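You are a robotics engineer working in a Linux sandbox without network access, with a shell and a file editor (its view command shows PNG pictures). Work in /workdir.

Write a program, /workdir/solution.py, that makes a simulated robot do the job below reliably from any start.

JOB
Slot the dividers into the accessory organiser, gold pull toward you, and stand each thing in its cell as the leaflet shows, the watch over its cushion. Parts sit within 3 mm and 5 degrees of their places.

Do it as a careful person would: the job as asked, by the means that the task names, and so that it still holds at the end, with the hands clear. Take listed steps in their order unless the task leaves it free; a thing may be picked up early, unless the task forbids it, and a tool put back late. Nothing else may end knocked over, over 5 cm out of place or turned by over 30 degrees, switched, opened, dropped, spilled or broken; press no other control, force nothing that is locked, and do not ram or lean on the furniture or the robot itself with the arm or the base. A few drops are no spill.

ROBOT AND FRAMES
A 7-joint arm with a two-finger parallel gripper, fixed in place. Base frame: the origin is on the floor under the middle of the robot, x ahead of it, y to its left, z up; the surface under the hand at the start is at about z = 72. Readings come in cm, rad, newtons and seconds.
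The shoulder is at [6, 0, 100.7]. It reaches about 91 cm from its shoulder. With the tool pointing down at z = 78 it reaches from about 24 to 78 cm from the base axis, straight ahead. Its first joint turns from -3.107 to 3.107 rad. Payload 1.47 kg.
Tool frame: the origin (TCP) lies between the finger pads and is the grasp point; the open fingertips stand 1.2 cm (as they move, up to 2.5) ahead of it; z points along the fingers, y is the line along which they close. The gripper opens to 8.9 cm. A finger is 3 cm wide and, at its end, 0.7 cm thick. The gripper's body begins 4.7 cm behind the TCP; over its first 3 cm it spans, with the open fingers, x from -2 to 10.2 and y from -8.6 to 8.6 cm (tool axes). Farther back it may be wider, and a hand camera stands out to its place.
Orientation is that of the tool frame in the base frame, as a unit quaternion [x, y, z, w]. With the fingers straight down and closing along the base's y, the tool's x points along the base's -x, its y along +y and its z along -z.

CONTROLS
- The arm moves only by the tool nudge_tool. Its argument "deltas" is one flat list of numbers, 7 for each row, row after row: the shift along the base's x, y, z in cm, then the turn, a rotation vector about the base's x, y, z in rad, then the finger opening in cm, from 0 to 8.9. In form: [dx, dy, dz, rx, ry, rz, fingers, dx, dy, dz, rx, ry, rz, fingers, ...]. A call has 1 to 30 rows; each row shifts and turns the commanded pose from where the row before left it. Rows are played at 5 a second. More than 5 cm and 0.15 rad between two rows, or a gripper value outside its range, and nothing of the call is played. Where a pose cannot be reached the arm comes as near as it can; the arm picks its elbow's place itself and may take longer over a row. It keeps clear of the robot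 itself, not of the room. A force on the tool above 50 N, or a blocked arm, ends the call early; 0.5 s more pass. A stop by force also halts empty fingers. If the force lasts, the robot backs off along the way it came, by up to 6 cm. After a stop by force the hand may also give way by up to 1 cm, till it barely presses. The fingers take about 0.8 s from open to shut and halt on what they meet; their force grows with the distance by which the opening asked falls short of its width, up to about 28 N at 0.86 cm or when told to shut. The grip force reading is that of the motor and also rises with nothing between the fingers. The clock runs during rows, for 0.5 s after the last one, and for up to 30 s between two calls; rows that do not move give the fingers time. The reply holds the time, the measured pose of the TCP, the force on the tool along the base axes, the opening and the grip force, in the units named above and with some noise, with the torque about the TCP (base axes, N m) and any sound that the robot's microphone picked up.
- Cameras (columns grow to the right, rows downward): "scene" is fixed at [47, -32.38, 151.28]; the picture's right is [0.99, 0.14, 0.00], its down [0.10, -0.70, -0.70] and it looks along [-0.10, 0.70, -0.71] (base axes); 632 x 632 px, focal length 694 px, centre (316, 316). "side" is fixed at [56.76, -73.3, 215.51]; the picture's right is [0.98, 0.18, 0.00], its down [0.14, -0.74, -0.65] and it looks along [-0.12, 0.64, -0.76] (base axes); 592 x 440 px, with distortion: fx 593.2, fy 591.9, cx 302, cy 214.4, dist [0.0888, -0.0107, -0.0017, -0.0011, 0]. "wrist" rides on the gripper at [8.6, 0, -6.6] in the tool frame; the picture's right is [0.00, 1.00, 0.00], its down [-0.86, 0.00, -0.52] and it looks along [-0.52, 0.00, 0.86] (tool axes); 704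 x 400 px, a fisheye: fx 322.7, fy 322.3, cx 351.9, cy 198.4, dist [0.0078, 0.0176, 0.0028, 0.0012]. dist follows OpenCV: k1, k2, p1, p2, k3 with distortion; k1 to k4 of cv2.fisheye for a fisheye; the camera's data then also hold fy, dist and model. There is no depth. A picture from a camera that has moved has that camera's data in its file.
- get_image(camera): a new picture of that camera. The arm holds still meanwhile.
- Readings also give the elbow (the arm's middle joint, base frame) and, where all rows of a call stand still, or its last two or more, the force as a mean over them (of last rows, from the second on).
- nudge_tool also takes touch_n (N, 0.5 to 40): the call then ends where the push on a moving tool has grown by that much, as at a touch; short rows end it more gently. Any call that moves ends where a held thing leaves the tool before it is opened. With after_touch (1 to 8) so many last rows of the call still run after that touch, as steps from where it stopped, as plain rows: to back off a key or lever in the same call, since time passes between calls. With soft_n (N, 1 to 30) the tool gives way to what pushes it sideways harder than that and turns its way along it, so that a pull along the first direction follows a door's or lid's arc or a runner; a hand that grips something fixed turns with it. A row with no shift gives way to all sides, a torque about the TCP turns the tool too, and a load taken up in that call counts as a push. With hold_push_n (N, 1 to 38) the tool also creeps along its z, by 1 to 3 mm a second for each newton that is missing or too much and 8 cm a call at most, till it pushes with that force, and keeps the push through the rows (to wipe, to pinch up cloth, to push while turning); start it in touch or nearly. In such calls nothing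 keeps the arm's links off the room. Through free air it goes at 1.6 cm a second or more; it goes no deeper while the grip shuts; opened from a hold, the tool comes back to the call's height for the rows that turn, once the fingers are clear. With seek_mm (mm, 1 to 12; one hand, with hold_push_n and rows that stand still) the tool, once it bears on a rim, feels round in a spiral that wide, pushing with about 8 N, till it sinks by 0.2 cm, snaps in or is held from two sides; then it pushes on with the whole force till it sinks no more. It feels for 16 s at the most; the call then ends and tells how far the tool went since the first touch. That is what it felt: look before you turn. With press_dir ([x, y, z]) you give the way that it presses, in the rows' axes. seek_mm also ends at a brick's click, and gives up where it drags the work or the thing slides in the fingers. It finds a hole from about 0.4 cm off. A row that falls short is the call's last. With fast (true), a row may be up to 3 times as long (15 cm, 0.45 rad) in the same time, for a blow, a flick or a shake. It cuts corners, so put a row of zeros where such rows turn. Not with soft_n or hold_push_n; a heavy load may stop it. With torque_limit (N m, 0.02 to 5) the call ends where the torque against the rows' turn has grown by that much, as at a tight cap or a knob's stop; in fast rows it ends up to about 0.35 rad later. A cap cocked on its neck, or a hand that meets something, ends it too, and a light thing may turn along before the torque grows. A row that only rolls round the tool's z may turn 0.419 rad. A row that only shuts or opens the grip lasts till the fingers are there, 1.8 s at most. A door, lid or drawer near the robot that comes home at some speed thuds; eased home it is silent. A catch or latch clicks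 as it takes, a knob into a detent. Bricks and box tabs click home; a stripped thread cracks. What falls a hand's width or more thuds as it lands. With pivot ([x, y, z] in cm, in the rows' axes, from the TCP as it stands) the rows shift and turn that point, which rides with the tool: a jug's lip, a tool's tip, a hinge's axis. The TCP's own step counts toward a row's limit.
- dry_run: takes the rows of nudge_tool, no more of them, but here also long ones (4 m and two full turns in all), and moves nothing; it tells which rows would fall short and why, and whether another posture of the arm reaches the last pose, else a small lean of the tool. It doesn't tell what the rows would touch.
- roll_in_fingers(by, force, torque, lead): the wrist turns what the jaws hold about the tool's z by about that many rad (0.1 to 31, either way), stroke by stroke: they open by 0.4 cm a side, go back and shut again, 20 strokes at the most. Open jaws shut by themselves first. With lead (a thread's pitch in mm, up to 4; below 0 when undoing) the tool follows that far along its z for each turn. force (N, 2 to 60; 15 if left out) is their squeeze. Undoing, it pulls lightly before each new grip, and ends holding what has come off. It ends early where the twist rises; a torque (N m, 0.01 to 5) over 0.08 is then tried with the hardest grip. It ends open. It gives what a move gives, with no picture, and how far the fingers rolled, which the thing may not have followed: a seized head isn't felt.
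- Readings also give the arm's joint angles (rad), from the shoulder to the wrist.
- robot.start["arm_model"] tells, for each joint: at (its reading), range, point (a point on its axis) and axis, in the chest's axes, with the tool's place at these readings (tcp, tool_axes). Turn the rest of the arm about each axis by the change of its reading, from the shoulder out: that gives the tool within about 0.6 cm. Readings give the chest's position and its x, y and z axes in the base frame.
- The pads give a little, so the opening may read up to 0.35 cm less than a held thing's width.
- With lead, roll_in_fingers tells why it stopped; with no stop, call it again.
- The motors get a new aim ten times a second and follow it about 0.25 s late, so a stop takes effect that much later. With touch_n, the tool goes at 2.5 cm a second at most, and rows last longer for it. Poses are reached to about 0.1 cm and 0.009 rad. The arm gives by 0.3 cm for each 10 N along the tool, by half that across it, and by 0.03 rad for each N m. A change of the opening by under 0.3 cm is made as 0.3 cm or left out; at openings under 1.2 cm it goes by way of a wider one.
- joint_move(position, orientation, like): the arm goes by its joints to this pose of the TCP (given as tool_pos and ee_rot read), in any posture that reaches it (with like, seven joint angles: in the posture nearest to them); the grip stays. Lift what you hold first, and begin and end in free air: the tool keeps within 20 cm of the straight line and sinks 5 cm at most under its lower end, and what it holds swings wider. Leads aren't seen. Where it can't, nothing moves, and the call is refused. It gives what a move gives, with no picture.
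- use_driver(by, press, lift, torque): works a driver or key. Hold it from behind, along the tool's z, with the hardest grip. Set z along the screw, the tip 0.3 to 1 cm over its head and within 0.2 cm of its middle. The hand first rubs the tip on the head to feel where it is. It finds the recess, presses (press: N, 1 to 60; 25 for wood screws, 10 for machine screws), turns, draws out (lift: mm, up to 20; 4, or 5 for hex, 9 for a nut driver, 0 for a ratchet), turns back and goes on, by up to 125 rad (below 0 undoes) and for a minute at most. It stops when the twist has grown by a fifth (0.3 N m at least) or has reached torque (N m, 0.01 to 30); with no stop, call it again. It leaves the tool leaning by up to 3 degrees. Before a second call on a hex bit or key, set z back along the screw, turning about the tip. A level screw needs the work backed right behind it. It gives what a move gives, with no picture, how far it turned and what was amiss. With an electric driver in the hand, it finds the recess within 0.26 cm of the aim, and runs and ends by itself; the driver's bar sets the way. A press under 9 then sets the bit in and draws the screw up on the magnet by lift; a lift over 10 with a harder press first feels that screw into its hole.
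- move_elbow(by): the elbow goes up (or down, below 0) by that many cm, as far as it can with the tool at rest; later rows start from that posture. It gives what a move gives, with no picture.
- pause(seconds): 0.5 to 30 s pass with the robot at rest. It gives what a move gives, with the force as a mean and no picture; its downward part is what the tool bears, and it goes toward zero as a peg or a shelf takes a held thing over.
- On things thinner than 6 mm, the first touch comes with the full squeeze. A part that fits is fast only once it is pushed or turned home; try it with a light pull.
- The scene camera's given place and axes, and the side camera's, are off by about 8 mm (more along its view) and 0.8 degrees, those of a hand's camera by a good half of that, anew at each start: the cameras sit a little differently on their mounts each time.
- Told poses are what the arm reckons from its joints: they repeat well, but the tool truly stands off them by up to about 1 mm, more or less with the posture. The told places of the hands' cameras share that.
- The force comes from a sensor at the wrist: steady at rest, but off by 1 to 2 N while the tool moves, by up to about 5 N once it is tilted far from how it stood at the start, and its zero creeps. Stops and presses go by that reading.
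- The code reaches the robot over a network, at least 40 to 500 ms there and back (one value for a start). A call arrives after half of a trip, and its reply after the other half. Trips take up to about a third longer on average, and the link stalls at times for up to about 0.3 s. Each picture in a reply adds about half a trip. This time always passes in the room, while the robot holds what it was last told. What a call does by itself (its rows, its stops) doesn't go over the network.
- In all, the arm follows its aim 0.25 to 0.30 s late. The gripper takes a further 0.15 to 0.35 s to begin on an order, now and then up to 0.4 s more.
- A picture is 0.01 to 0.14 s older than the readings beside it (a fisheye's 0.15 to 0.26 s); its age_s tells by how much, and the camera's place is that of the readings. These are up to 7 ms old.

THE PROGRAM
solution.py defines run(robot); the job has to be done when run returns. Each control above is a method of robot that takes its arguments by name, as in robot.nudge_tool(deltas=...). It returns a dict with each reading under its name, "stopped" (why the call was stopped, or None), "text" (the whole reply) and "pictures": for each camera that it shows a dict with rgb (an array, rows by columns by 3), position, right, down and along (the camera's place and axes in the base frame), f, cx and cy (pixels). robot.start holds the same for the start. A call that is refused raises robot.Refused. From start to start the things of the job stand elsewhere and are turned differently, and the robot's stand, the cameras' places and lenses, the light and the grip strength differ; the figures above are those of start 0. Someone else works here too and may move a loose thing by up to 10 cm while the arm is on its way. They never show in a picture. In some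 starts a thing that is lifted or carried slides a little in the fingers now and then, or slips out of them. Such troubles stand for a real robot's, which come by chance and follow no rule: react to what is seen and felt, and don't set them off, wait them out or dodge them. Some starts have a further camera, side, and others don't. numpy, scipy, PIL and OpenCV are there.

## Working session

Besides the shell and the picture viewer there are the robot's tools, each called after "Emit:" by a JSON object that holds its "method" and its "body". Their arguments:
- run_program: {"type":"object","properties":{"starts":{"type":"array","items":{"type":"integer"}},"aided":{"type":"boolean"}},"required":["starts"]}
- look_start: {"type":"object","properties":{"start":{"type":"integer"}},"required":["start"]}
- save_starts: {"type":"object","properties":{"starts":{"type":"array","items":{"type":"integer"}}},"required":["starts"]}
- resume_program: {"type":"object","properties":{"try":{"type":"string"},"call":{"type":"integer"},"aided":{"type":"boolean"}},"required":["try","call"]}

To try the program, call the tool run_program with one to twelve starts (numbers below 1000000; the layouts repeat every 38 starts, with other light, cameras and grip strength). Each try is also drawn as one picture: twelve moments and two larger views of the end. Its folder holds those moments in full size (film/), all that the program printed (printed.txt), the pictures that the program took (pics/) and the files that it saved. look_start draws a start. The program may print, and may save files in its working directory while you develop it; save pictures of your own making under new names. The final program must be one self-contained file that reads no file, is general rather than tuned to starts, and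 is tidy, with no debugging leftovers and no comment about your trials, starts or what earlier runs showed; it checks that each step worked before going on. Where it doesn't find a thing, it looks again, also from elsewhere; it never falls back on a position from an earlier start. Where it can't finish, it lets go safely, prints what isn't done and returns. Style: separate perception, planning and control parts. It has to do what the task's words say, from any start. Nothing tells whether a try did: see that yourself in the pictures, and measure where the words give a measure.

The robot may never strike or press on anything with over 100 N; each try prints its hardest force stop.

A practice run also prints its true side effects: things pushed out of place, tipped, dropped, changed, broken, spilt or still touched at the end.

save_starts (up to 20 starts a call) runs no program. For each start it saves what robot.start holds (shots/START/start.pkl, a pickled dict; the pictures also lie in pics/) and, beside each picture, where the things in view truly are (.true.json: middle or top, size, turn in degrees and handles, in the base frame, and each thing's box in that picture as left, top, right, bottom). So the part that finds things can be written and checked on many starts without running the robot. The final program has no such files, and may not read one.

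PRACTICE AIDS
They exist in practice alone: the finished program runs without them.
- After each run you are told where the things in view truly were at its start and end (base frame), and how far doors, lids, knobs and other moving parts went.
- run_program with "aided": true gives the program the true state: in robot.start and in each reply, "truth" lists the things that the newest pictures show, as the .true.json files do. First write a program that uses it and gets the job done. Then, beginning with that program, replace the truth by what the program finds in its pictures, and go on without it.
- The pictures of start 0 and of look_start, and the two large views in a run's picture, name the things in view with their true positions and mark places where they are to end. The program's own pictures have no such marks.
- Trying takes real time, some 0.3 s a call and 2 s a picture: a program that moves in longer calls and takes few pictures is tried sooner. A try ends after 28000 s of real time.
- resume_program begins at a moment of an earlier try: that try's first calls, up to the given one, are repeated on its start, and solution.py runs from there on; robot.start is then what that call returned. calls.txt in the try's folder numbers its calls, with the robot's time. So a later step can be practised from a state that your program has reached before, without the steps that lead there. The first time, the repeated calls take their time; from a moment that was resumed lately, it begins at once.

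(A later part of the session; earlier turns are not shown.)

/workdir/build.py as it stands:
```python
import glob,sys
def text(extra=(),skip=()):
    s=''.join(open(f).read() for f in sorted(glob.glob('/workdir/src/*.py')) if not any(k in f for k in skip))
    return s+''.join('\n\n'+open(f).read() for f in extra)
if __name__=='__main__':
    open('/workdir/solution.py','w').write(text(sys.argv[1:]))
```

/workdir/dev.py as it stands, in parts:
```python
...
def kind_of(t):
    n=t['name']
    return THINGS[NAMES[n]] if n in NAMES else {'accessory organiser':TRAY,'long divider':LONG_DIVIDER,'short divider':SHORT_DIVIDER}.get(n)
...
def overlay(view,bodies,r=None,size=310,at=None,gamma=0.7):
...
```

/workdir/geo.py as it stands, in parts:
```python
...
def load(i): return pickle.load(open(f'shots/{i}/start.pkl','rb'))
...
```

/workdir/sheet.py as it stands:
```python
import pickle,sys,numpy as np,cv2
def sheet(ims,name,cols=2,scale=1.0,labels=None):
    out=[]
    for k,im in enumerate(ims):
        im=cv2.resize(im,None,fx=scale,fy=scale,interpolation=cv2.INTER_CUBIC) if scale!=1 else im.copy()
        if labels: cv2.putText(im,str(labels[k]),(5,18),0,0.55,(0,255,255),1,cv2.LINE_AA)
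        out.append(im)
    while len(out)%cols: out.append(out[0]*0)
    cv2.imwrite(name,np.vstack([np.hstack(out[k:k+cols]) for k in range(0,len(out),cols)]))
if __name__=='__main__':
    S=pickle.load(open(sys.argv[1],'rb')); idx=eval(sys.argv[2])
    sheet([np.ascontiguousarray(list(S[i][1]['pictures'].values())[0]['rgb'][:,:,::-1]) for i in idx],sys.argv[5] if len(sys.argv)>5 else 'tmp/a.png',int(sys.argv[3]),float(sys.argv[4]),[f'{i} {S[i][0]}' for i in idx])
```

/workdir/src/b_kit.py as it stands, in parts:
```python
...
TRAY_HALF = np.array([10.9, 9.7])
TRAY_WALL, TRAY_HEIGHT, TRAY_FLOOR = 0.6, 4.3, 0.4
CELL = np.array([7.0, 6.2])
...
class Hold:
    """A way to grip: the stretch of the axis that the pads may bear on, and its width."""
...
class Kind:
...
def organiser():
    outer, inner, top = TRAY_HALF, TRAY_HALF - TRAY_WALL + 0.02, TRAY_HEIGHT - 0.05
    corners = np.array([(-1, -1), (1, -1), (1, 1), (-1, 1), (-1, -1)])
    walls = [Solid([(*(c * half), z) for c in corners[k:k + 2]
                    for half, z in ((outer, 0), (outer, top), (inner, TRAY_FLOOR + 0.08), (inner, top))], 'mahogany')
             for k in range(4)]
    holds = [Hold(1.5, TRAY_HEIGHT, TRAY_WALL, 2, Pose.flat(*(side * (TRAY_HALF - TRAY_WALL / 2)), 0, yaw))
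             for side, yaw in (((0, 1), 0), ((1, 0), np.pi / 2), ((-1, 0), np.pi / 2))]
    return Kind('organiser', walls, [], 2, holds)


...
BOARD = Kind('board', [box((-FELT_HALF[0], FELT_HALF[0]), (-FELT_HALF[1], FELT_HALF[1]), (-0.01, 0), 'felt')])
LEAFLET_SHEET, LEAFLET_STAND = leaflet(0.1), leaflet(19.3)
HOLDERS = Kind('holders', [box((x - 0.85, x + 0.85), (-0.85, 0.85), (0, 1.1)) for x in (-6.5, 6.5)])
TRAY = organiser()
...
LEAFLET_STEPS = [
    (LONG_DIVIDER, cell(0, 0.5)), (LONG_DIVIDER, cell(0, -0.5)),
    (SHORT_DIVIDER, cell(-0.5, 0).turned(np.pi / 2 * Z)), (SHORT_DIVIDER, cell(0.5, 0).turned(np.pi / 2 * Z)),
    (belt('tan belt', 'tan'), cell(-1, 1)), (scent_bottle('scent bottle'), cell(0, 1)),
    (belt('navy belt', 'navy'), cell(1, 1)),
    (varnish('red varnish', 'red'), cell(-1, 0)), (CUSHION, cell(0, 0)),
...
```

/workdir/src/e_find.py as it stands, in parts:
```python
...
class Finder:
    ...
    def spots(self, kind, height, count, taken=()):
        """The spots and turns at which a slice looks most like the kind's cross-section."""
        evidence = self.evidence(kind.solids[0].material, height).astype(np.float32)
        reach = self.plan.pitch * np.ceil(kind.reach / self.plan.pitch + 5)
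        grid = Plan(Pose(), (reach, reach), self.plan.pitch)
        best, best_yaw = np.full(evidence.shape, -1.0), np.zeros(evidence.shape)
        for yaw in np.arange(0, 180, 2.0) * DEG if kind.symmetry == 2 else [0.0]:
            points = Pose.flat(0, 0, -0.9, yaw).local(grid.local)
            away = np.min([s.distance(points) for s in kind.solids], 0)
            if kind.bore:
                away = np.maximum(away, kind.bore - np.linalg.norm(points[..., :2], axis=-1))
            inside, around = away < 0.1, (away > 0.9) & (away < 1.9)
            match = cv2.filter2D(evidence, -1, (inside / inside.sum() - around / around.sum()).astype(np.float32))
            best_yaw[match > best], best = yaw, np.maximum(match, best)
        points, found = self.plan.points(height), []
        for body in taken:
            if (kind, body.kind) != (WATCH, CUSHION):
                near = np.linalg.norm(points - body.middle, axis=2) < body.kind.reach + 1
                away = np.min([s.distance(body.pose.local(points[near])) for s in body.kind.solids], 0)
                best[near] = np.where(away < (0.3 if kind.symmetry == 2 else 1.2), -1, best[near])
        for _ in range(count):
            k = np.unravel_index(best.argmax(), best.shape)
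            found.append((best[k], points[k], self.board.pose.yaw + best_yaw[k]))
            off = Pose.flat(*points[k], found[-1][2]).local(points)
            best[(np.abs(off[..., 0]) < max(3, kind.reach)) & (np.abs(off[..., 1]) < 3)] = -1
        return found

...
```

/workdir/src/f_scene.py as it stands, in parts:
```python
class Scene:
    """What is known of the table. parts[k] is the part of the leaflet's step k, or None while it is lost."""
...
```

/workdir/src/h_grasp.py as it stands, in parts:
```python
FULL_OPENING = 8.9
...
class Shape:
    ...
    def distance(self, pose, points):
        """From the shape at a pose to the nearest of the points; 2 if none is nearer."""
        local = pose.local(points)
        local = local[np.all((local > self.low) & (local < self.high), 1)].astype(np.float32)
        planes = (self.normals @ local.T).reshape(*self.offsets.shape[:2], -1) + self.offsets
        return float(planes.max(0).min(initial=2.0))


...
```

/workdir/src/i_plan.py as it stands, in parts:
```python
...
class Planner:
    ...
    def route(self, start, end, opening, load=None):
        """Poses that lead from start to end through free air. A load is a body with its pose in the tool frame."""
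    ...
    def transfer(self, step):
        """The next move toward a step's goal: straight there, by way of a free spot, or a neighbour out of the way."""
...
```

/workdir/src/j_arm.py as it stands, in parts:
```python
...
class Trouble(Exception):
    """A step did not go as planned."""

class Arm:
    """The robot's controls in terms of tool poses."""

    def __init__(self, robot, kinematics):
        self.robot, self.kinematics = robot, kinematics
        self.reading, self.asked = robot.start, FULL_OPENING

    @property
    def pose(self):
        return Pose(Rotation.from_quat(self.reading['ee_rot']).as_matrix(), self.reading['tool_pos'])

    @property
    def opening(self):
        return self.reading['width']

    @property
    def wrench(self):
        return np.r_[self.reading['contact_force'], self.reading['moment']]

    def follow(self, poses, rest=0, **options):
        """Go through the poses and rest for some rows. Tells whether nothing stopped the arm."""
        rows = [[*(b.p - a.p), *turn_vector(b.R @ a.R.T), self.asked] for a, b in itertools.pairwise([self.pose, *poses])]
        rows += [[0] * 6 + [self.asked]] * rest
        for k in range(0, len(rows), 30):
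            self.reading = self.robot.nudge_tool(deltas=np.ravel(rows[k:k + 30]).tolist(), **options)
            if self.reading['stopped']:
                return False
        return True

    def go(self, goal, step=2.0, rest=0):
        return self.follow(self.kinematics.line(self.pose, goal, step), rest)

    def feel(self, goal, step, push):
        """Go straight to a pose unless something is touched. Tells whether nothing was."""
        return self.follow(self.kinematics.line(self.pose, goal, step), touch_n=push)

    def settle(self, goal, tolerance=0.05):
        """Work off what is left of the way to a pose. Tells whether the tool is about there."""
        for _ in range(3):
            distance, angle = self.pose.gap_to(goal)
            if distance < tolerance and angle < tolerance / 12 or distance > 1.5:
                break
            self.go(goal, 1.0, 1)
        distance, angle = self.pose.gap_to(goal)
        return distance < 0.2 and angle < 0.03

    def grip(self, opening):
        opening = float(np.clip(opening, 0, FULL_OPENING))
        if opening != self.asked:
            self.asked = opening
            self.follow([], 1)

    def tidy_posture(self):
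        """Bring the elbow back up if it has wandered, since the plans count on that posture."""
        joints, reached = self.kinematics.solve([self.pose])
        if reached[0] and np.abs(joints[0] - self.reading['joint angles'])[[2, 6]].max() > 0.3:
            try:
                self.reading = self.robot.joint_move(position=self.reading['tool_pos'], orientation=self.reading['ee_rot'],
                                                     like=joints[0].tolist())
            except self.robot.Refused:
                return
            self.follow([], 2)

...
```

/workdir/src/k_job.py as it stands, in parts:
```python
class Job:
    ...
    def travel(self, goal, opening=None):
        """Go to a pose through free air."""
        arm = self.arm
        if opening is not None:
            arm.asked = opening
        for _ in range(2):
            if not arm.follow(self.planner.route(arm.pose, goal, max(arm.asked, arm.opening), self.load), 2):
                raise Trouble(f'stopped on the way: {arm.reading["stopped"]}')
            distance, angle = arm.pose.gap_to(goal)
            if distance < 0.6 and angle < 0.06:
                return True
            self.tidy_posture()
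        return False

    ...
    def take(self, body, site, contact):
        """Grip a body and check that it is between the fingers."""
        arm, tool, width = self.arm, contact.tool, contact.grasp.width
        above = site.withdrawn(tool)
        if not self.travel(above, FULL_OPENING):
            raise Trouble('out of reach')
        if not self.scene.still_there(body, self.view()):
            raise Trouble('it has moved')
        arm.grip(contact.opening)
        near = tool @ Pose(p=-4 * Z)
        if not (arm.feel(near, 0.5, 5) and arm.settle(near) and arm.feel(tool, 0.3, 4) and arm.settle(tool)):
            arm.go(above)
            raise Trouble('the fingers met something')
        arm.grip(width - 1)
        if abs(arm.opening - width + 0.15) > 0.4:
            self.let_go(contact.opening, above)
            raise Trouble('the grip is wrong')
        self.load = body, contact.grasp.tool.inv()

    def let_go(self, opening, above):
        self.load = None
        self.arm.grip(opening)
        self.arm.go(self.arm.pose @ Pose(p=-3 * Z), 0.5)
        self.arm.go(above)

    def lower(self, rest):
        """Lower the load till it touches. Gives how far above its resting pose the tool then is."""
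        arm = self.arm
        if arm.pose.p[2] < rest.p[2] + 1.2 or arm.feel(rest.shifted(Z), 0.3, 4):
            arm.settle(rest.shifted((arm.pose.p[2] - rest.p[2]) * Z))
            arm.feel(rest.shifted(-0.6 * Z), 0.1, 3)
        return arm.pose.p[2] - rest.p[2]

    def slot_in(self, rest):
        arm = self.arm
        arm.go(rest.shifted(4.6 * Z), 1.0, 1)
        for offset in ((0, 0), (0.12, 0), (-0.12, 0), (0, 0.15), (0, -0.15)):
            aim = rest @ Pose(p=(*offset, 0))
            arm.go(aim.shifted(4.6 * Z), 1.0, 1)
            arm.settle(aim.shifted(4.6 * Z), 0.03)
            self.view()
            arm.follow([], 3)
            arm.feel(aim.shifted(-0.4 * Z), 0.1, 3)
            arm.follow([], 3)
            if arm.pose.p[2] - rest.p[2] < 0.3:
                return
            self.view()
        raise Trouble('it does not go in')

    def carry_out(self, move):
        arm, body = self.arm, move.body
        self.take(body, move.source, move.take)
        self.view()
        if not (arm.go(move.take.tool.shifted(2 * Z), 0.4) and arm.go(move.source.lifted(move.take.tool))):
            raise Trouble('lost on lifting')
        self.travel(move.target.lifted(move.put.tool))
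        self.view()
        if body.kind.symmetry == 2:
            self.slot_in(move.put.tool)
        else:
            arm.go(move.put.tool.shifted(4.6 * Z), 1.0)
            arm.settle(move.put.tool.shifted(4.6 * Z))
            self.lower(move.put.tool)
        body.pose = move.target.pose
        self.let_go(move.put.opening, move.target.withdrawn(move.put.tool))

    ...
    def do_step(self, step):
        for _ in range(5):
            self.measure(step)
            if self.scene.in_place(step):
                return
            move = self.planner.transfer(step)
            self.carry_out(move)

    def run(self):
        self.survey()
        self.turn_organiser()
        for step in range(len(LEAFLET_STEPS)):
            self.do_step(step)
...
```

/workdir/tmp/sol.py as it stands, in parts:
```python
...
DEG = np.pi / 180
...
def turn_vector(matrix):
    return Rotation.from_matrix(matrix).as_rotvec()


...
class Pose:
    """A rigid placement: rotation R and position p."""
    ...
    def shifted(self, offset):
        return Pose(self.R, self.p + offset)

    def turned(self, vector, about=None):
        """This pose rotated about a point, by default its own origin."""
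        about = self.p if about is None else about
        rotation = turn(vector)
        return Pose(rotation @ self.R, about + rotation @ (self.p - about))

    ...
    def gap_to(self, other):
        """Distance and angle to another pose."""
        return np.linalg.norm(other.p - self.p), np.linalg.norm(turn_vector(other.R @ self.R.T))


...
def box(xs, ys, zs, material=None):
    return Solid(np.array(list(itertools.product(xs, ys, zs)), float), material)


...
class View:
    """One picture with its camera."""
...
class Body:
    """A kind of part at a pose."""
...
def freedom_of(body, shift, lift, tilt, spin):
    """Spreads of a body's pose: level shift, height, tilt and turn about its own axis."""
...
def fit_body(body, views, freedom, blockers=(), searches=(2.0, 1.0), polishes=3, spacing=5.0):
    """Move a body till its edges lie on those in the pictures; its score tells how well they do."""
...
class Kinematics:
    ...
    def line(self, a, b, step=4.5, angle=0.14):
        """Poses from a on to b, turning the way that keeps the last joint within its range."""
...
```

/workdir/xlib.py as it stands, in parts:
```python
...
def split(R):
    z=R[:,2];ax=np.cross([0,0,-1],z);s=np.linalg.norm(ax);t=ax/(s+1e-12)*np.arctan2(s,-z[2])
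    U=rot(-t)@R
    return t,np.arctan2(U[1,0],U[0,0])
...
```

View /workdir/runs/011_start0/film.png

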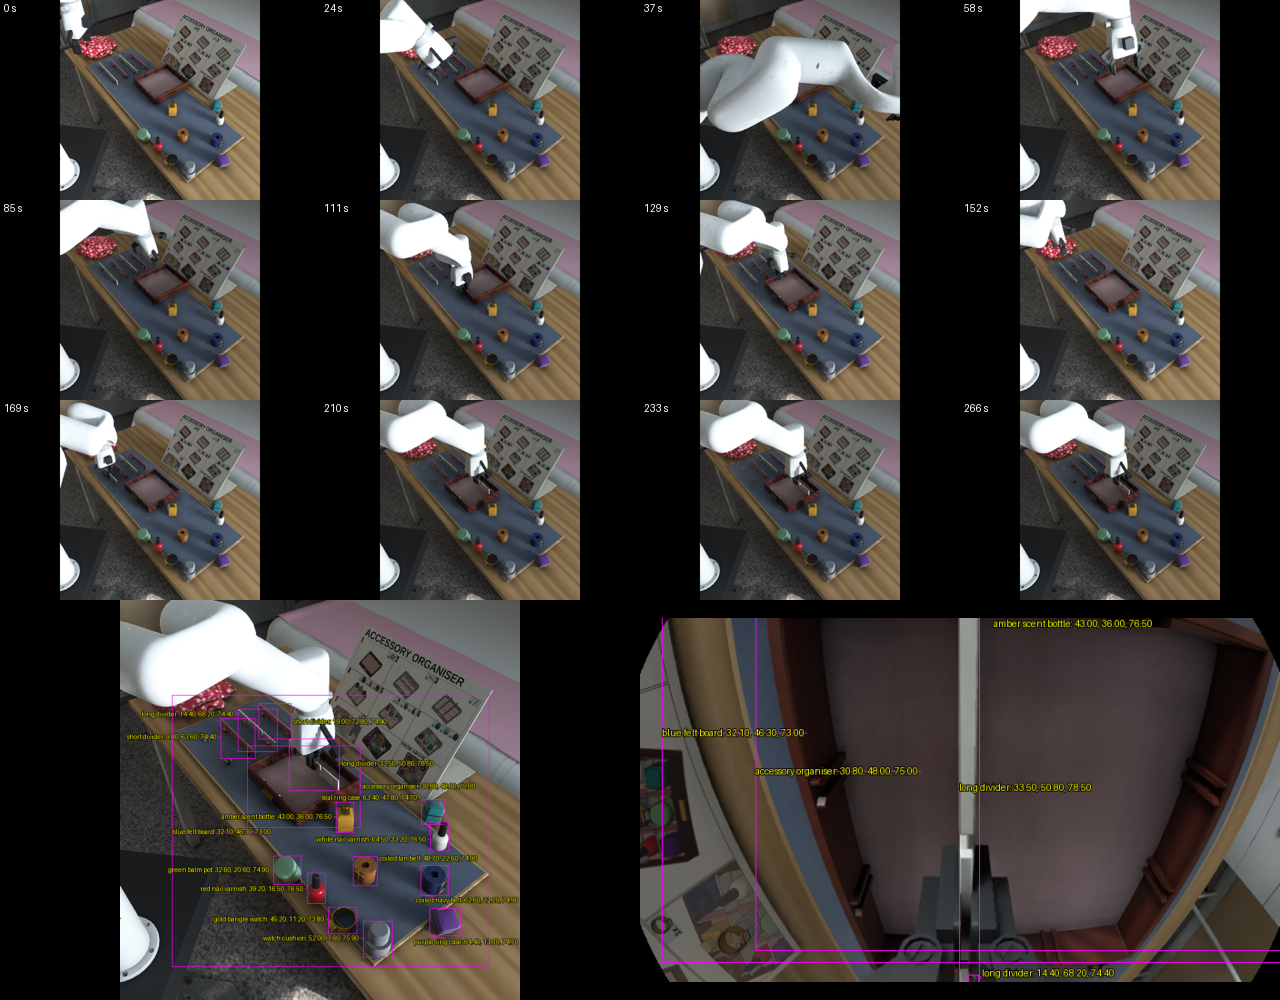

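```bash
cd /workdir && ls runs/011_start0/pics | tail -4; cat >> dev.py <<'E'
class Log:
    def __init__(s,run):
        run=run if run.startswith('runs') else 'runs/'+run
        s.run=run;D=pickle.load(open(run+'/log.pkl','rb'));s.log=D['log'];s.start=D['start'];s.end=D['state']
        s.pics=[e for e in s.log if e['name']=='get_image'];s.by={e['n']:e for e in s.log}
        s.files={int(os.path.basename(f).split('_')[0]):f for f in glob.glob(run+'/pics/*_wrist.*g')}
        s.shift=min(k for k in s.files if k>0)-s.pics[0]['n']
    def view(s,n):
        e=s.by[n];pic=dict(e['cam'],rgb=np.ascontiguousarray(cv2.imread(s.files[n+s.shift])[:,:,::-1]))
        return View(pic,e['width'],s.end['mount'],s.end['balance'])
    def scene(s,n=None):
        st=s.by[n]['state'] if n else s.end;S=Scene();B=lambda k,v:v and Body(k,Pose(v[0],v[1]),v[2])
        S.mount_error,S.balance=st['mount'],st['balance'];S.board=B(BOARD,st['board']);S.leaflet=B(LEAFLET_STAND,st['leaflet']);S.tray=B(TRAY,st['tray'])
        S.holders=[B(HOLDERS,v) for v in st['holders']];S.parts=[B(k,v) for (k,_),v in zip(LEAFLET_STEPS,st['parts'])]
        S.load=st['load'] and (S.parts[st['load'][0]] if st['load'][0]>=0 else S.tray,Pose(*st['load'][1:]))
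        return S
    def truth(s,n): return [t for t in s.by[n]['r'].get('truth') or [] if kind_of(t)]
    def where(s,pat): return [e['n'] for e in s.pics if pat in e['where']]
def show(ims,cols=3,scale=1.0,labels=None): sheet(ims,'tmp/a.png',cols,scale,labels)
E
cat > t12.py <<'E'
from dev import *
for run in ('011_start0','011_start3'):
  L=Log(run);ns=L.where('measure_tray')[-3:]+L.where('slot_in')[:1];V=[L.view(n) for n in ns];S=L.scene()
  for fl in (0.4,0.8,1.1,1.2,1.3,1.4,1.5):
    sol.TRAY_FLOOR=fl-0.08;k=organiser();b=Body(k,S.tray.pose)
    f=fit_body(b,V[:3],freedom_of(b,0.2,0.1,0,0.01),(),(),4,3.0);print(fl,round(f.score,3),f.middle,f.pose.yaw/DEG)
L=Log('011_start0');ns=L.where('measure_tray')[-3:]+L.where('slot_in')[:1];V=[L.view(n) for n in ns];S=L.scene()
sol.TRAY_FLOOR=1.22;b=Body(organiser(),S.tray.pose)
show([overlay(v,[b],size=1.15) for v in V],2)
E
python3 t12.py
```

```text
157_wrist.json
157_wrist.png
162_wrist.json
162_wrist.pngTraceback (most recent call last):
  File "/workdir/t12.py", line 3, in <module>
    L=Log(run);ns=L.where('measure_tray')[-3:]+L.where('slot_in')[:1];V=[L.view(n) for n in ns];S=L.scene()
                                                                         ~~~~~~^^^
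  File "/workdir/dev.py", line 75, in view
    e=s.by[n];pic=dict(e['cam'],rgb=np.ascontiguousarray(cv2.imread(s.files[n+s.shift])[:,:,::-1]))
                                                                    ~~~~~~~^^^^^^^^^^^
KeyError: 64
```

View /workdir/tmp/a.png

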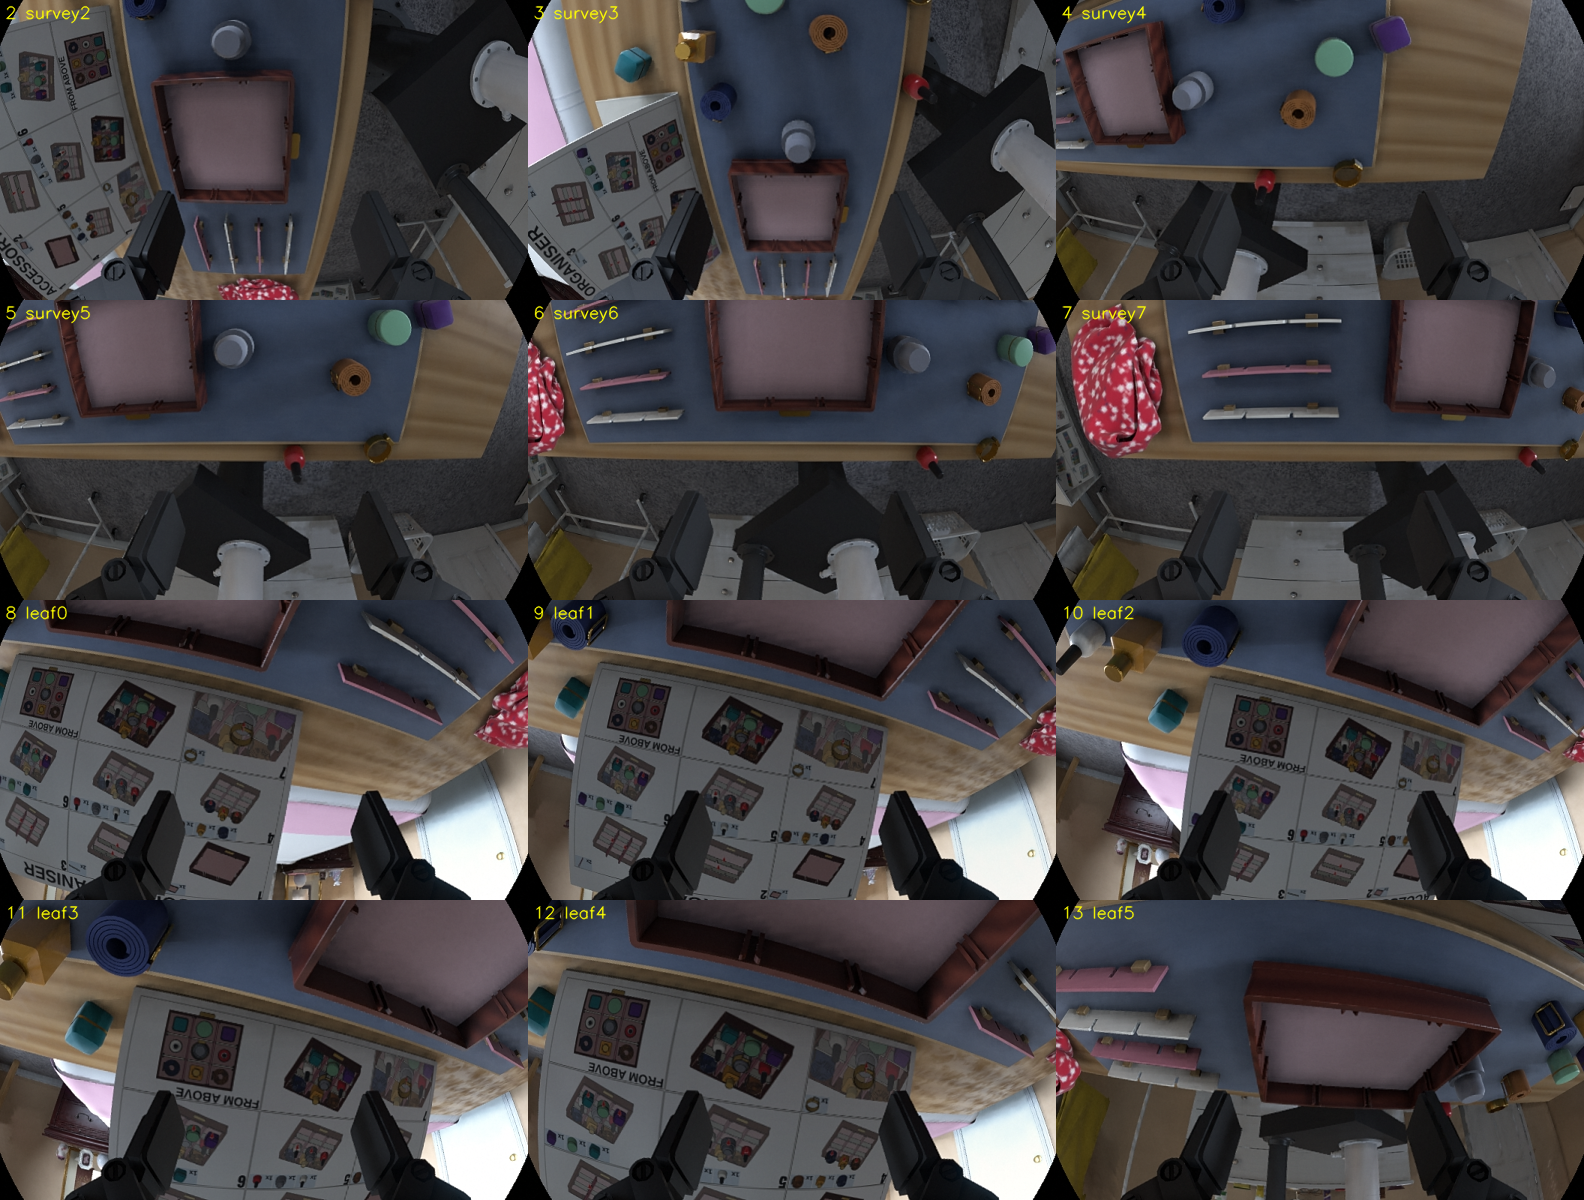

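```bash
cd /workdir && python3 - <<'E'
s=open('dev.py').read()
s=s.replace("""        s.shift=min(k for k in s.files if k>0)-s.pics[0]['n']
""","""        ks=sorted(k for k in s.files if k>0)[-len(s.pics):];s.files={e['n']:s.files[k] for e,k in zip(s.pics,ks)}
""").replace("s.files[n+s.shift]","s.files[n]")
open('dev.py','w').write(s)
E
ls runs/011_start0/pics/*wrist.png | wc -l; python3 t12.py && python3 -c "
from dev import *
print(len(Log('011_start0').pics))"
```

```text
35
0.4 0.748 [31.24 48.51 75.  ] -44.89996152949791
0.8 0.786 [31.24 48.51 75.01] -44.90972942263855
1.1 0.835 [31.24 48.51 75.02] -44.91242533942708
1.2 0.838 [31.24 48.51 75.02] -44.91106382916306
1.3 0.838 [31.24 48.51 75.01] -44.90731740943298
1.4 0.835 [31.24 48.51 74.99] -44.898846032774316
1.5 0.834 [31.24 48.51 74.99] -44.89333219517266
0.4 0.709 [27.34 44.06 74.92] -131.7245683042923
0.8 0.745 [27.34 44.06 74.93] -131.72762256963802
1.1 0.792 [27.34 44.06 74.94] -131.73649083105076
1.2 0.797 [27.34 44.07 74.94] -131.7476073533817
1.3 0.798 [27.34 44.07 74.94] -131.7570070315852
1.4 0.797 [27.34 44.07 74.93] -131.76300140648172
1.5 0.793 [27.34 44.06 74.91] -131.75460001893597
34
```

View /workdir/tmp/a.png

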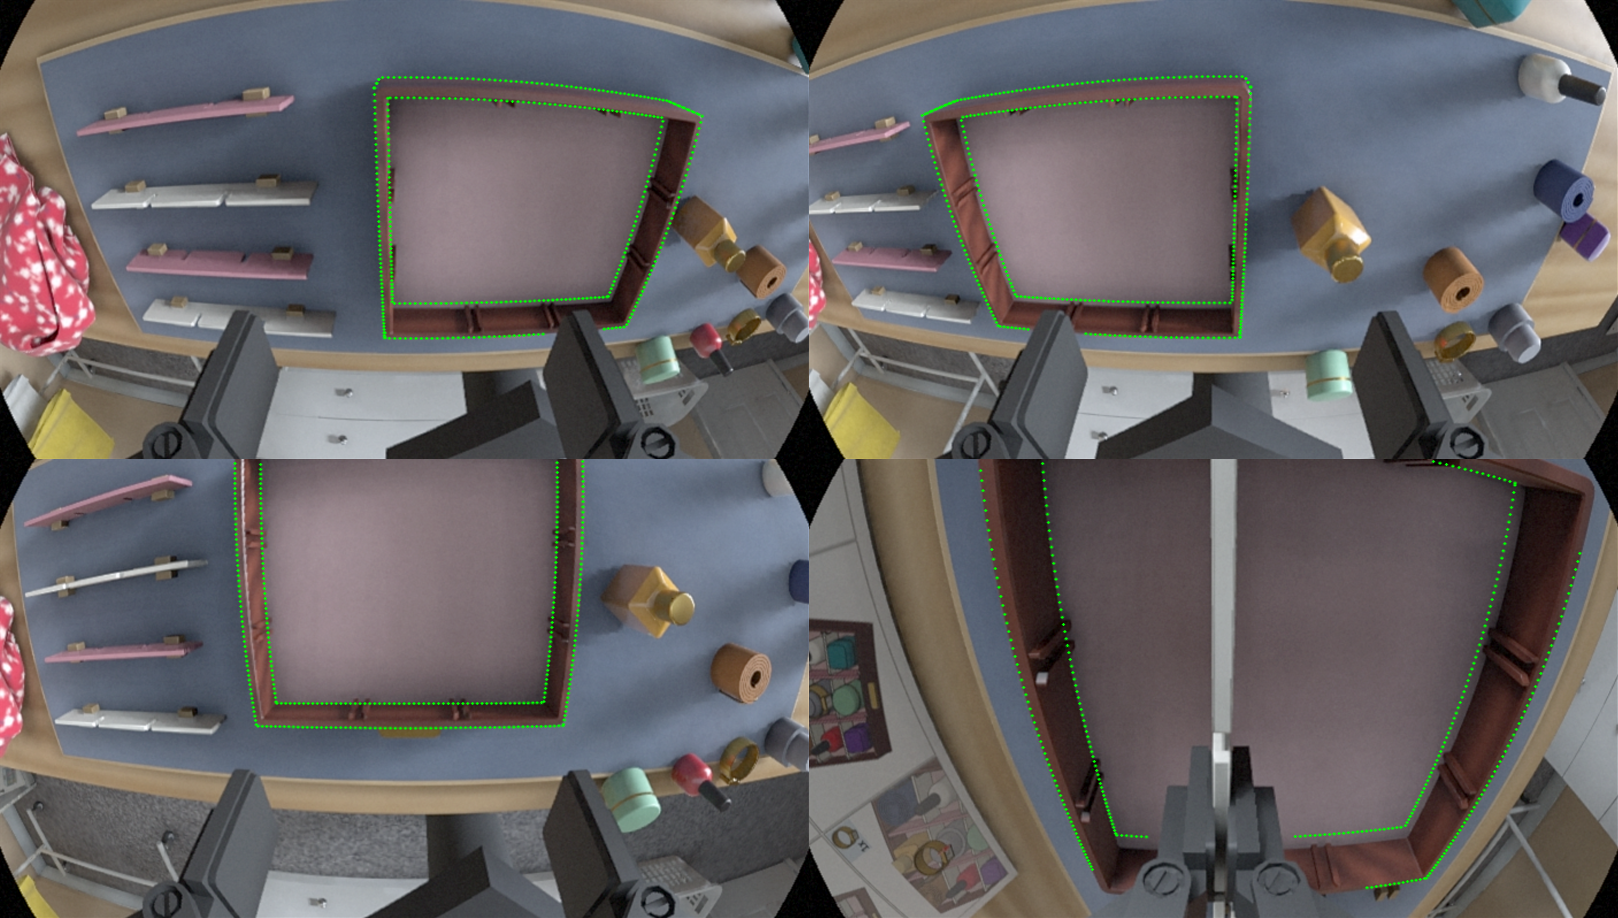

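```bash
cd /workdir && python3 - <<'E'
p='src/b_kit.py';s=open(p).read()
s=s.replace("TRAY_WALL, TRAY_HEIGHT, TRAY_FLOOR = 0.6, 4.3, 0.4","TRAY_WALL, TRAY_HEIGHT, TRAY_FLOOR = 0.6, 4.3, 1.3")
s=s.replace("""for half, z in ((outer, 0), (outer, top), (inner, TRAY_FLOOR + 0.08), (inner, top))], 'mahogany')
             for k in range(4)]""","""for half, z in ((outer, 0), (outer, top), (inner + 0.12, 0), (inner, top))], 'mahogany')
             for k in range(4)]
    lining = box(*zip(-inner, inner), (TRAY_FLOOR - 0.02, TRAY_FLOOR), 'lining')""")
s=s.replace("Hold(1.5, TRAY_HEIGHT, TRAY_WALL,","Hold(1.8, TRAY_HEIGHT, TRAY_WALL,")
s=s.replace("return Kind('organiser', walls, [], 2, holds)","return Kind('organiser', [*walls, lining], [], 2, holds)")
open(p,'w').write(s)
p='src/e_find.py';s=open(p).read()
s=s.replace("""        evidence = self.evidence(kind.solids[0].material, height).astype(np.float32)
""","""        material = kind.solids[0].material
        evidence = self.evidence(material, height).astype(np.float32)
""")
s=s.replace("away = np.min([s.distance(points) for s in kind.solids], 0)","away = np.min([s.distance(points) for s in kind.solids if s.material == material], 0)")
open(p,'w').write(s)
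E
cat > t12.py <<'E'
from dev import *
for run in ('011_start0','011_start3'):
  L=Log(run);ns=L.where('measure_tray')[-3:]+L.where('slot_in')[:1];V=[L.view(n) for n in ns];S=L.scene()
  for fl in (1.1,1.2,1.3,1.4,1.5):
    sol.TRAY_FLOOR=fl;k=organiser();b=Body(k,S.tray.pose)
    f=fit_body(b,V[:3],freedom_of(b,0.2,0.1,0,0.01),(),(),4,3.0);print(fl,round(f.score,3),f.middle,f.pose.yaw/DEG)
L=Log('011_start0');ns=L.where('measure_tray')[-3:]+L.where('slot_in')[:1];V=[L.view(n) for n in ns];S=L.scene()
show([overlay(v,[S.tray],size=1.15) for v in V[2:]],2)
for n in L.where('slot_in'):
    v=L.view(n);b=S.tray;f=fit_body(b,[v],freedom_of(b,0.2,0,0,0.01),(),(),4,3.0);print(n,round(f.score,2),f.middle,f.pose.yaw/DEG)
rows=[]
for run in ('011_start0','011_start3'):
  L=Log(run);prev=None
  for e in L.log:
    if e['name']=='get_image': continue
    if prev and e['name']=='nudge_tool' and not e['r']['stopped']:
        d=np.reshape(e['kw']['deltas'],(-1,7))[:,:3].sum(0);m=np.subtract(e['r']['tool_pos'],prev['r']['tool_pos'])
        if np.linalg.norm(d)<0.4: print(e['n'],e['where'][-16:],d,m,e['r']['tool_pos'])
    prev=e
  break
E
python3 t12.py
```

```text
1.1 0.971 [31.24 48.51 75.03] -44.90517605504377
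1.2 1.003 [31.24 48.51 75.03] -44.905630665343764
1.3 1.004 [31.25 48.51 75.02] -44.911293784865954
1.4 1.0 [31.24 48.51 74.98] -44.903397375232316
1.5 0.991 [31.24 48.51 74.96] -44.88613399945896
1.1 0.901 [27.35 44.06 74.98] -131.7790152791386
1.2 0.915 [27.35 44.07 74.98] -131.78982645622477
1.3 0.919 [27.35 44.07 74.97] -131.79041754372471
1.4 0.919 [27.35 44.07 74.93] -131.78443054674136
1.5 0.91 [27.34 44.06 74.89] -131.77250992417146
92 0.92 [31.16 48.6  75.  ] -44.747288465937956
97 0.73 [31.13 48.69 75.  ] -44.91279801943317
102 0.94 [31.1  48.57 75.  ] -44.8787596369566
107 0.74 [31.19 48.53 75.  ] -45.02836216076519
112 0.95 [31.08 48.6  75.  ] -44.79752946682726
116 0.98 [31.07 48.54 75.  ] -44.88943924284341
121 0.9 [31.05 48.62 75.  ] -44.74017219065866
126 0.74 [31.09 48.62 75.  ] -44.87973327691431
131 0.92 [31.01 48.61 75.  ] -44.575343307329184
135 0.89 [31.   48.59 75.  ] -44.56098752988403
9 ure/tidy_posture [0. 0. 0.] [-0.01  0.    0.  ] [37.07, 49.51, 101.87]
17 ure/tidy_posture [0. 0. 0.] [ 0.    0.   -0.04] [57.44, 38.92, 101.85]
25 ure/tidy_posture [0. 0. 0.] [ 0.01 -0.03  0.03] [54.24, 7.59, 101.98]
31 ure/tidy_posture [0. 0. 0.] [0. 0. 0.] [40.02, 32.36, 101.92]
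39 ure/tidy_posture [0. 0. 0.] [ 0.01 -0.01 -0.02] [30.81, 50.04, 91.77]
43 aniser/take/grip [0. 0. 0.] [0.   0.   0.01] [27.59, 46.89, 83.24]
45 r/take/settle/go [-0.    0.   -0.05] [ 0.01  0.   -0.13] [27.53, 46.86, 80.51]
46 r/take/settle/go [-0.01  0.    0.08] [ 0.   -0.03  0.12] [27.53, 46.83, 80.63]
47 r/take/settle/go [-0.01  0.03 -0.04] [ 0.02  0.05 -0.07] [27.55, 46.88, 80.56]
49 r/take/settle/go [-0.   -0.07 -0.12] [-0.01 -0.07 -0.03] [27.51, 46.86, 76.68]
50 r/take/settle/go [ 0.01  0.   -0.09] [0. 0. 0.] [27.51, 46.86, 76.68]
51 r/take/settle/go [ 0.01  0.   -0.09] [0.06 0.08 0.  ] [27.57, 46.94, 76.68]
52 aniser/take/grip [0. 0. 0.] [ 0.   -0.06  0.01] [27.57, 46.88, 76.69]
56 /lower/settle/go [ 0.05 -0.03  0.  ] [ 0.   -0.09 -0.04] [23.81, 55.9, 77.59]
57 /lower/settle/go [0.05 0.06 0.04] [0.12 0.06 0.07] [23.93, 55.96, 77.66]
58 /lower/settle/go [-0.07  0.   -0.03] [-0.13  0.03 -0.08] [23.8, 55.99, 77.58]
60 iser/let_go/grip [0. 0. 0.] [ 0.02 -0.11  0.01] [23.84, 55.91, 76.72]
75 ry_out/take/grip [0. 0. 0.] [0.07 0.01 0.  ] [5.31, 59.04, 83.28]
78 t/take/settle/go [-0.01 -0.06 -0.13] [ 0.03 -0.11 -0.13] [5.25, 58.96, 75.82]
79 t/take/settle/go [-0.04  0.05  0.  ] [-0.02  0.1   0.  ] [5.23, 59.06, 75.82]
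80 t/take/settle/go [-0.02 -0.05  0.  ] [-0.11 -0.08  0.04] [5.12, 58.98, 75.86]
81 ry_out/take/grip [0. 0. 0.] [ 0.13  0.   -0.02] [5.25, 58.98, 75.84]
88 y_out/slot_in/go [-0.06 -0.02  0.  ] [-0.12  0.    0.02] [33.36, 50.73, 80.74]
89 lot_in/settle/go [ 0.06 -0.02 -0.02] [ 0.1   0.01 -0.01] [33.46, 50.74, 80.73]
90 lot_in/settle/go [-0.04 -0.03 -0.01] [-0.08 -0.06 -0.04] [33.38, 50.68, 80.69]
91 lot_in/settle/go [0.04 0.03 0.03] [ 0.08  0.02 -0.03] [33.46, 50.7, 80.66]
93 arry_out/slot_in [0. 0. 0.] [ 0.   -0.01  0.  ] [33.46, 50.69, 80.66]
96 arry_out/slot_in [0. 0. 0.] [-0.06  0.01  0.01] [33.46, 50.75, 77.16]
99 lot_in/settle/go [ 0.05  0.01 -0.05] [ 0.11  0.04 -0.14] [33.57, 50.65, 80.63]
100 lot_in/settle/go [-0.06 -0.03  0.09] [-0.11 -0.13  0.09] [33.46, 50.52, 80.72]
101 lot_in/settle/go [0.05 0.1  0.  ] [0.1  0.15 0.01] [33.56, 50.67, 80.73]
103 arry_out/slot_in [0. 0. 0.] [ 0.   -0.01  0.  ] [33.56, 50.66, 80.73]
106 arry_out/slot_in [0. 0. 0.] [0. 0. 0.] [33.57, 50.66, 77.14]
109 lot_in/settle/go [ 0.05 -0.04 -0.01] [ 0.01 -0.12 -0.03] [33.3, 50.71, 80.7]
110 lot_in/settle/go [0.04 0.08 0.02] [0.09 0.13 0.01] [33.39, 50.84, 80.71]
111 lot_in/settle/go [-0.05 -0.05  0.01] [-0.05 -0.03  0.02] [33.34, 50.81, 80.73]
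113 arry_out/slot_in [0. 0. 0.] [0.01 0.01 0.01] [33.35, 50.82, 80.74]
115 arry_out/slot_in [0. 0. 0.] [0.01 0.02 0.01] [33.41, 50.74, 80.02]
118 lot_in/settle/go [ 0.08 -0.05 -0.06] [ 0.04 -0.06 -0.07] [33.28, 50.59, 80.71]
119 lot_in/settle/go [0.04 0.01 0.01] [ 0.03 -0.02  0.01] [33.31, 50.57, 80.72]
120 lot_in/settle/go [0.01 0.03 0.  ] [ 0.11  0.02 -0.01] [33.42, 50.59, 80.71]
122 arry_out/slot_in [0. 0. 0.] [0. 0. 0.] [33.42, 50.59, 80.71]
125 arry_out/slot_in [0. 0. 0.] [0.   0.01 0.01] [33.41, 50.66, 77.14]
128 lot_in/settle/go [0.02 0.07 0.01] [-0.01  0.15  0.05] [33.5, 50.89, 80.76]
129 lot_in/settle/go [ 0.03 -0.08 -0.04] [ 0.02 -0.1   0.01] [33.52, 50.79, 80.77]
130 lot_in/settle/go [ 0.01  0.02 -0.05] [-0.01  0.01 -0.12] [33.51, 50.8, 80.65]
132 arry_out/slot_in [0. 0. 0.] [ 0.   -0.01  0.  ] [33.51, 50.79, 80.65]
134 arry_out/slot_in [0. 0. 0.] [0.01 0.   0.01] [33.52, 50.77, 79.98]
```

View /workdir/tmp/a.png

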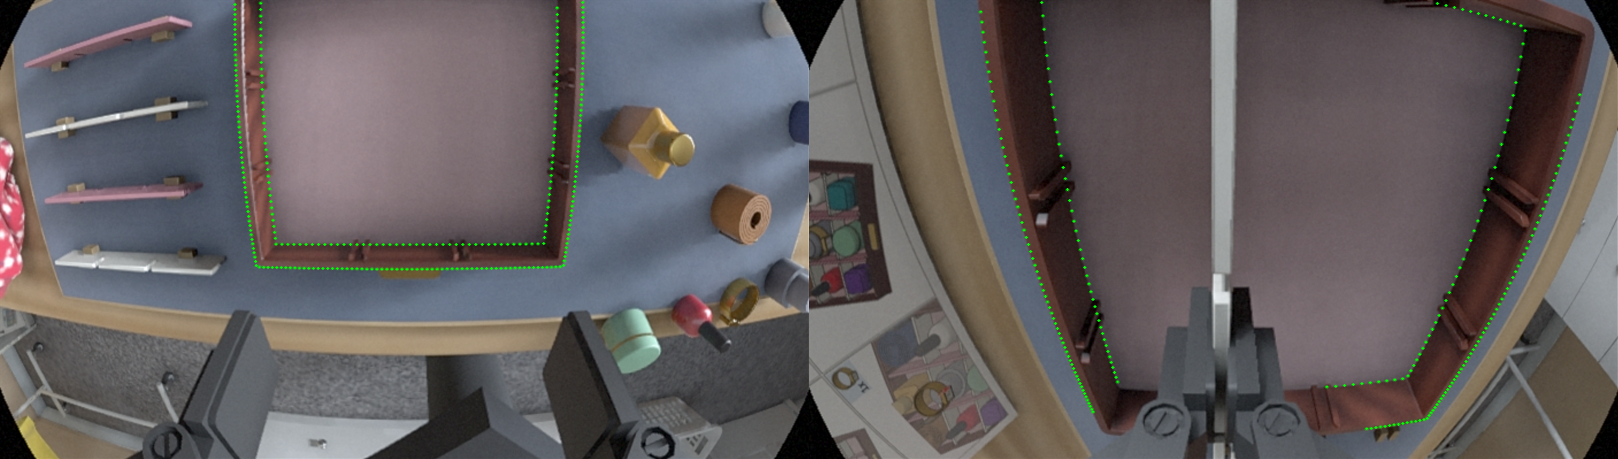

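```bash
cd /workdir && python3 - <<'E'
p='src/j_arm.py';s=open(p).read()
old=s[s.index("class Arm:"):s.index("    def grip(self")]
new='''class Arm:
    """The robot's controls in terms of tool poses."""

    def __init__(self, robot, kinematics):
        self.robot, self.kinematics = robot, kinematics
        self.reading, self.asked = robot.start, FULL_OPENING
        self.aim = self.pose  # where the rows have put the commanded pose

    @property
    def pose(self):
        return Pose(Rotation.from_quat(self.reading['ee_rot']).as_matrix(), self.reading['tool_pos'])

    @property
    def opening(self):
        return self.reading['width']

    @property
    def wrench(self):
        return np.r_[self.reading['contact_force'], self.reading['moment']]

    def note(self, reading):
        """Take in a reply. The tool scatters a little about its aim, so small misses count only in part."""
        self.reading = reading
        distance, angle = self.aim.gap_to(self.pose)
        share = 1.0 if reading['stopped'] or distance > 0.3 or angle > 0.02 else 0.3
        self.aim = self.aim.turned(share * turn_vector(self.pose.R @ self.aim.R.T)).shifted(share * (self.pose.p - self.aim.p))

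    def follow(self, poses, rest=0, **options):
        """Go through the poses and rest for some rows. Tells whether nothing stopped the arm."""
        poses = list(poses) + [poses[-1] if poses else self.aim] * rest
        for k in range(0, len(poses), 30):
            stops = [self.aim, *poses[k:k + 30]]
            rows = [[*(b.p - a.p), *turn_vector(b.R @ a.R.T), self.asked] for a, b in itertools.pairwise(stops)]
            reading = self.robot.nudge_tool(deltas=np.ravel(rows).tolist(), **options)
            self.aim = stops[-1]
            if reading['stopped'] or k + 30 >= len(poses):
                self.note(reading)
                return not reading['stopped']

    def go(self, goal, step=2.0, rest=0):
        return self.follow(self.kinematics.line(self.aim, goal, step), rest)

    def feel(self, goal, step, push):
        """Go straight to a pose unless something is touched. Tells whether nothing was."""
        return self.follow(self.kinematics.line(self.aim, goal, step), touch_n=push)

    def is_at(self, goal, slack=0.25):
        distance, angle = self.pose.gap_to(goal)
        return distance < slack and angle < slack / 8

'''
s=s.replace(old,new)
s=s.replace("""                self.reading = self.robot.joint_move(position=self.reading['tool_pos'], orientation=self.reading['ee_rot'],
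                                                     like=joints[0].tolist())
""","""                self.note(self.robot.joint_move(position=self.reading['tool_pos'], orientation=self.reading['ee_rot'],
                                                like=joints[0].tolist()))
""")
open(p,'w').write(s)
p='src/k_job.py';s=open(p).read()
s=s.replace("self.planner.route(arm.pose,","self.planner.route(arm.aim,")
s=s.replace("""            distance, angle = arm.pose.gap_to(goal)
            if distance < 0.6 and angle < 0.06:
""","""            if arm.is_at(goal, 0.6):
""")
s=s.replace("if not (arm.feel(near, 0.5, 5) and arm.settle(near) and arm.feel(tool, 0.3, 4) and arm.settle(tool)):","if not (arm.feel(near, 0.5, 5) and arm.feel(tool, 0.3, 4) and arm.is_at(tool)):")
s=s.replace("self.arm.go(self.arm.pose @ Pose(p=-3 * Z), 0.5)","self.arm.go(self.arm.aim @ Pose(p=-3 * Z), 0.5)")
s=s.replace("""            arm.settle(rest.shifted((arm.pose.p[2] - rest.p[2]) * Z))
""","")
s=s.replace("""            arm.go(move.put.tool.shifted(4.6 * Z), 1.0)
            arm.settle(move.put.tool.shifted(4.6 * Z))
""","""            arm.go(move.put.tool.shifted(4.0 * Z), 1.0)
""")
old=s[s.index("    def slot_in"):s.index("    def carry_out")]
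new='''    def slot_in(self, rest):
        arm = self.arm
        arm.go(rest.shifted(3.6 * Z), 1.0, 1)
        for offset in ((0, 0), (0.12, 0), (-0.12, 0), (0, 0.15), (0, -0.15), (0.12, 0.15), (-0.12, 0.15), (0.12, -0.15), (-0.12, -0.15)):
            aim = rest.shifted(rest.R @ (*offset, 0))
            arm.go(arm.aim.shifted(max(0, rest.p[2] + 3.5 - arm.aim.p[2]) * Z), 0.5)
            arm.go(aim.shifted(3.5 * Z), 1.0, 3)
            self.view()
            if arm.feel(aim.shifted(2.2 * Z), 0.1, 4):
                arm.feel(aim.shifted(-0.4 * Z), 0.1, 5)
            if arm.pose.p[2] - rest.p[2] < 0.3:
                return
            arm.go(arm.aim.shifted(-0.08 * Z), 1, 3)
            self.view()
        raise Trouble('it does not go in')

'''
s=s.replace(old,new)
s=s.replace("""            move = self.planner.transfer(step)
            self.carry_out(move)
""","""            move = self.planner.transfer(step)
            try:
                self.carry_out(move)
            except Trouble:
                if self.load:
                    raise
""")
open(p,'w').write(s)
E
python3 build.py dbg.py && python3 -c "import solution"
```

```text
(no output)
```

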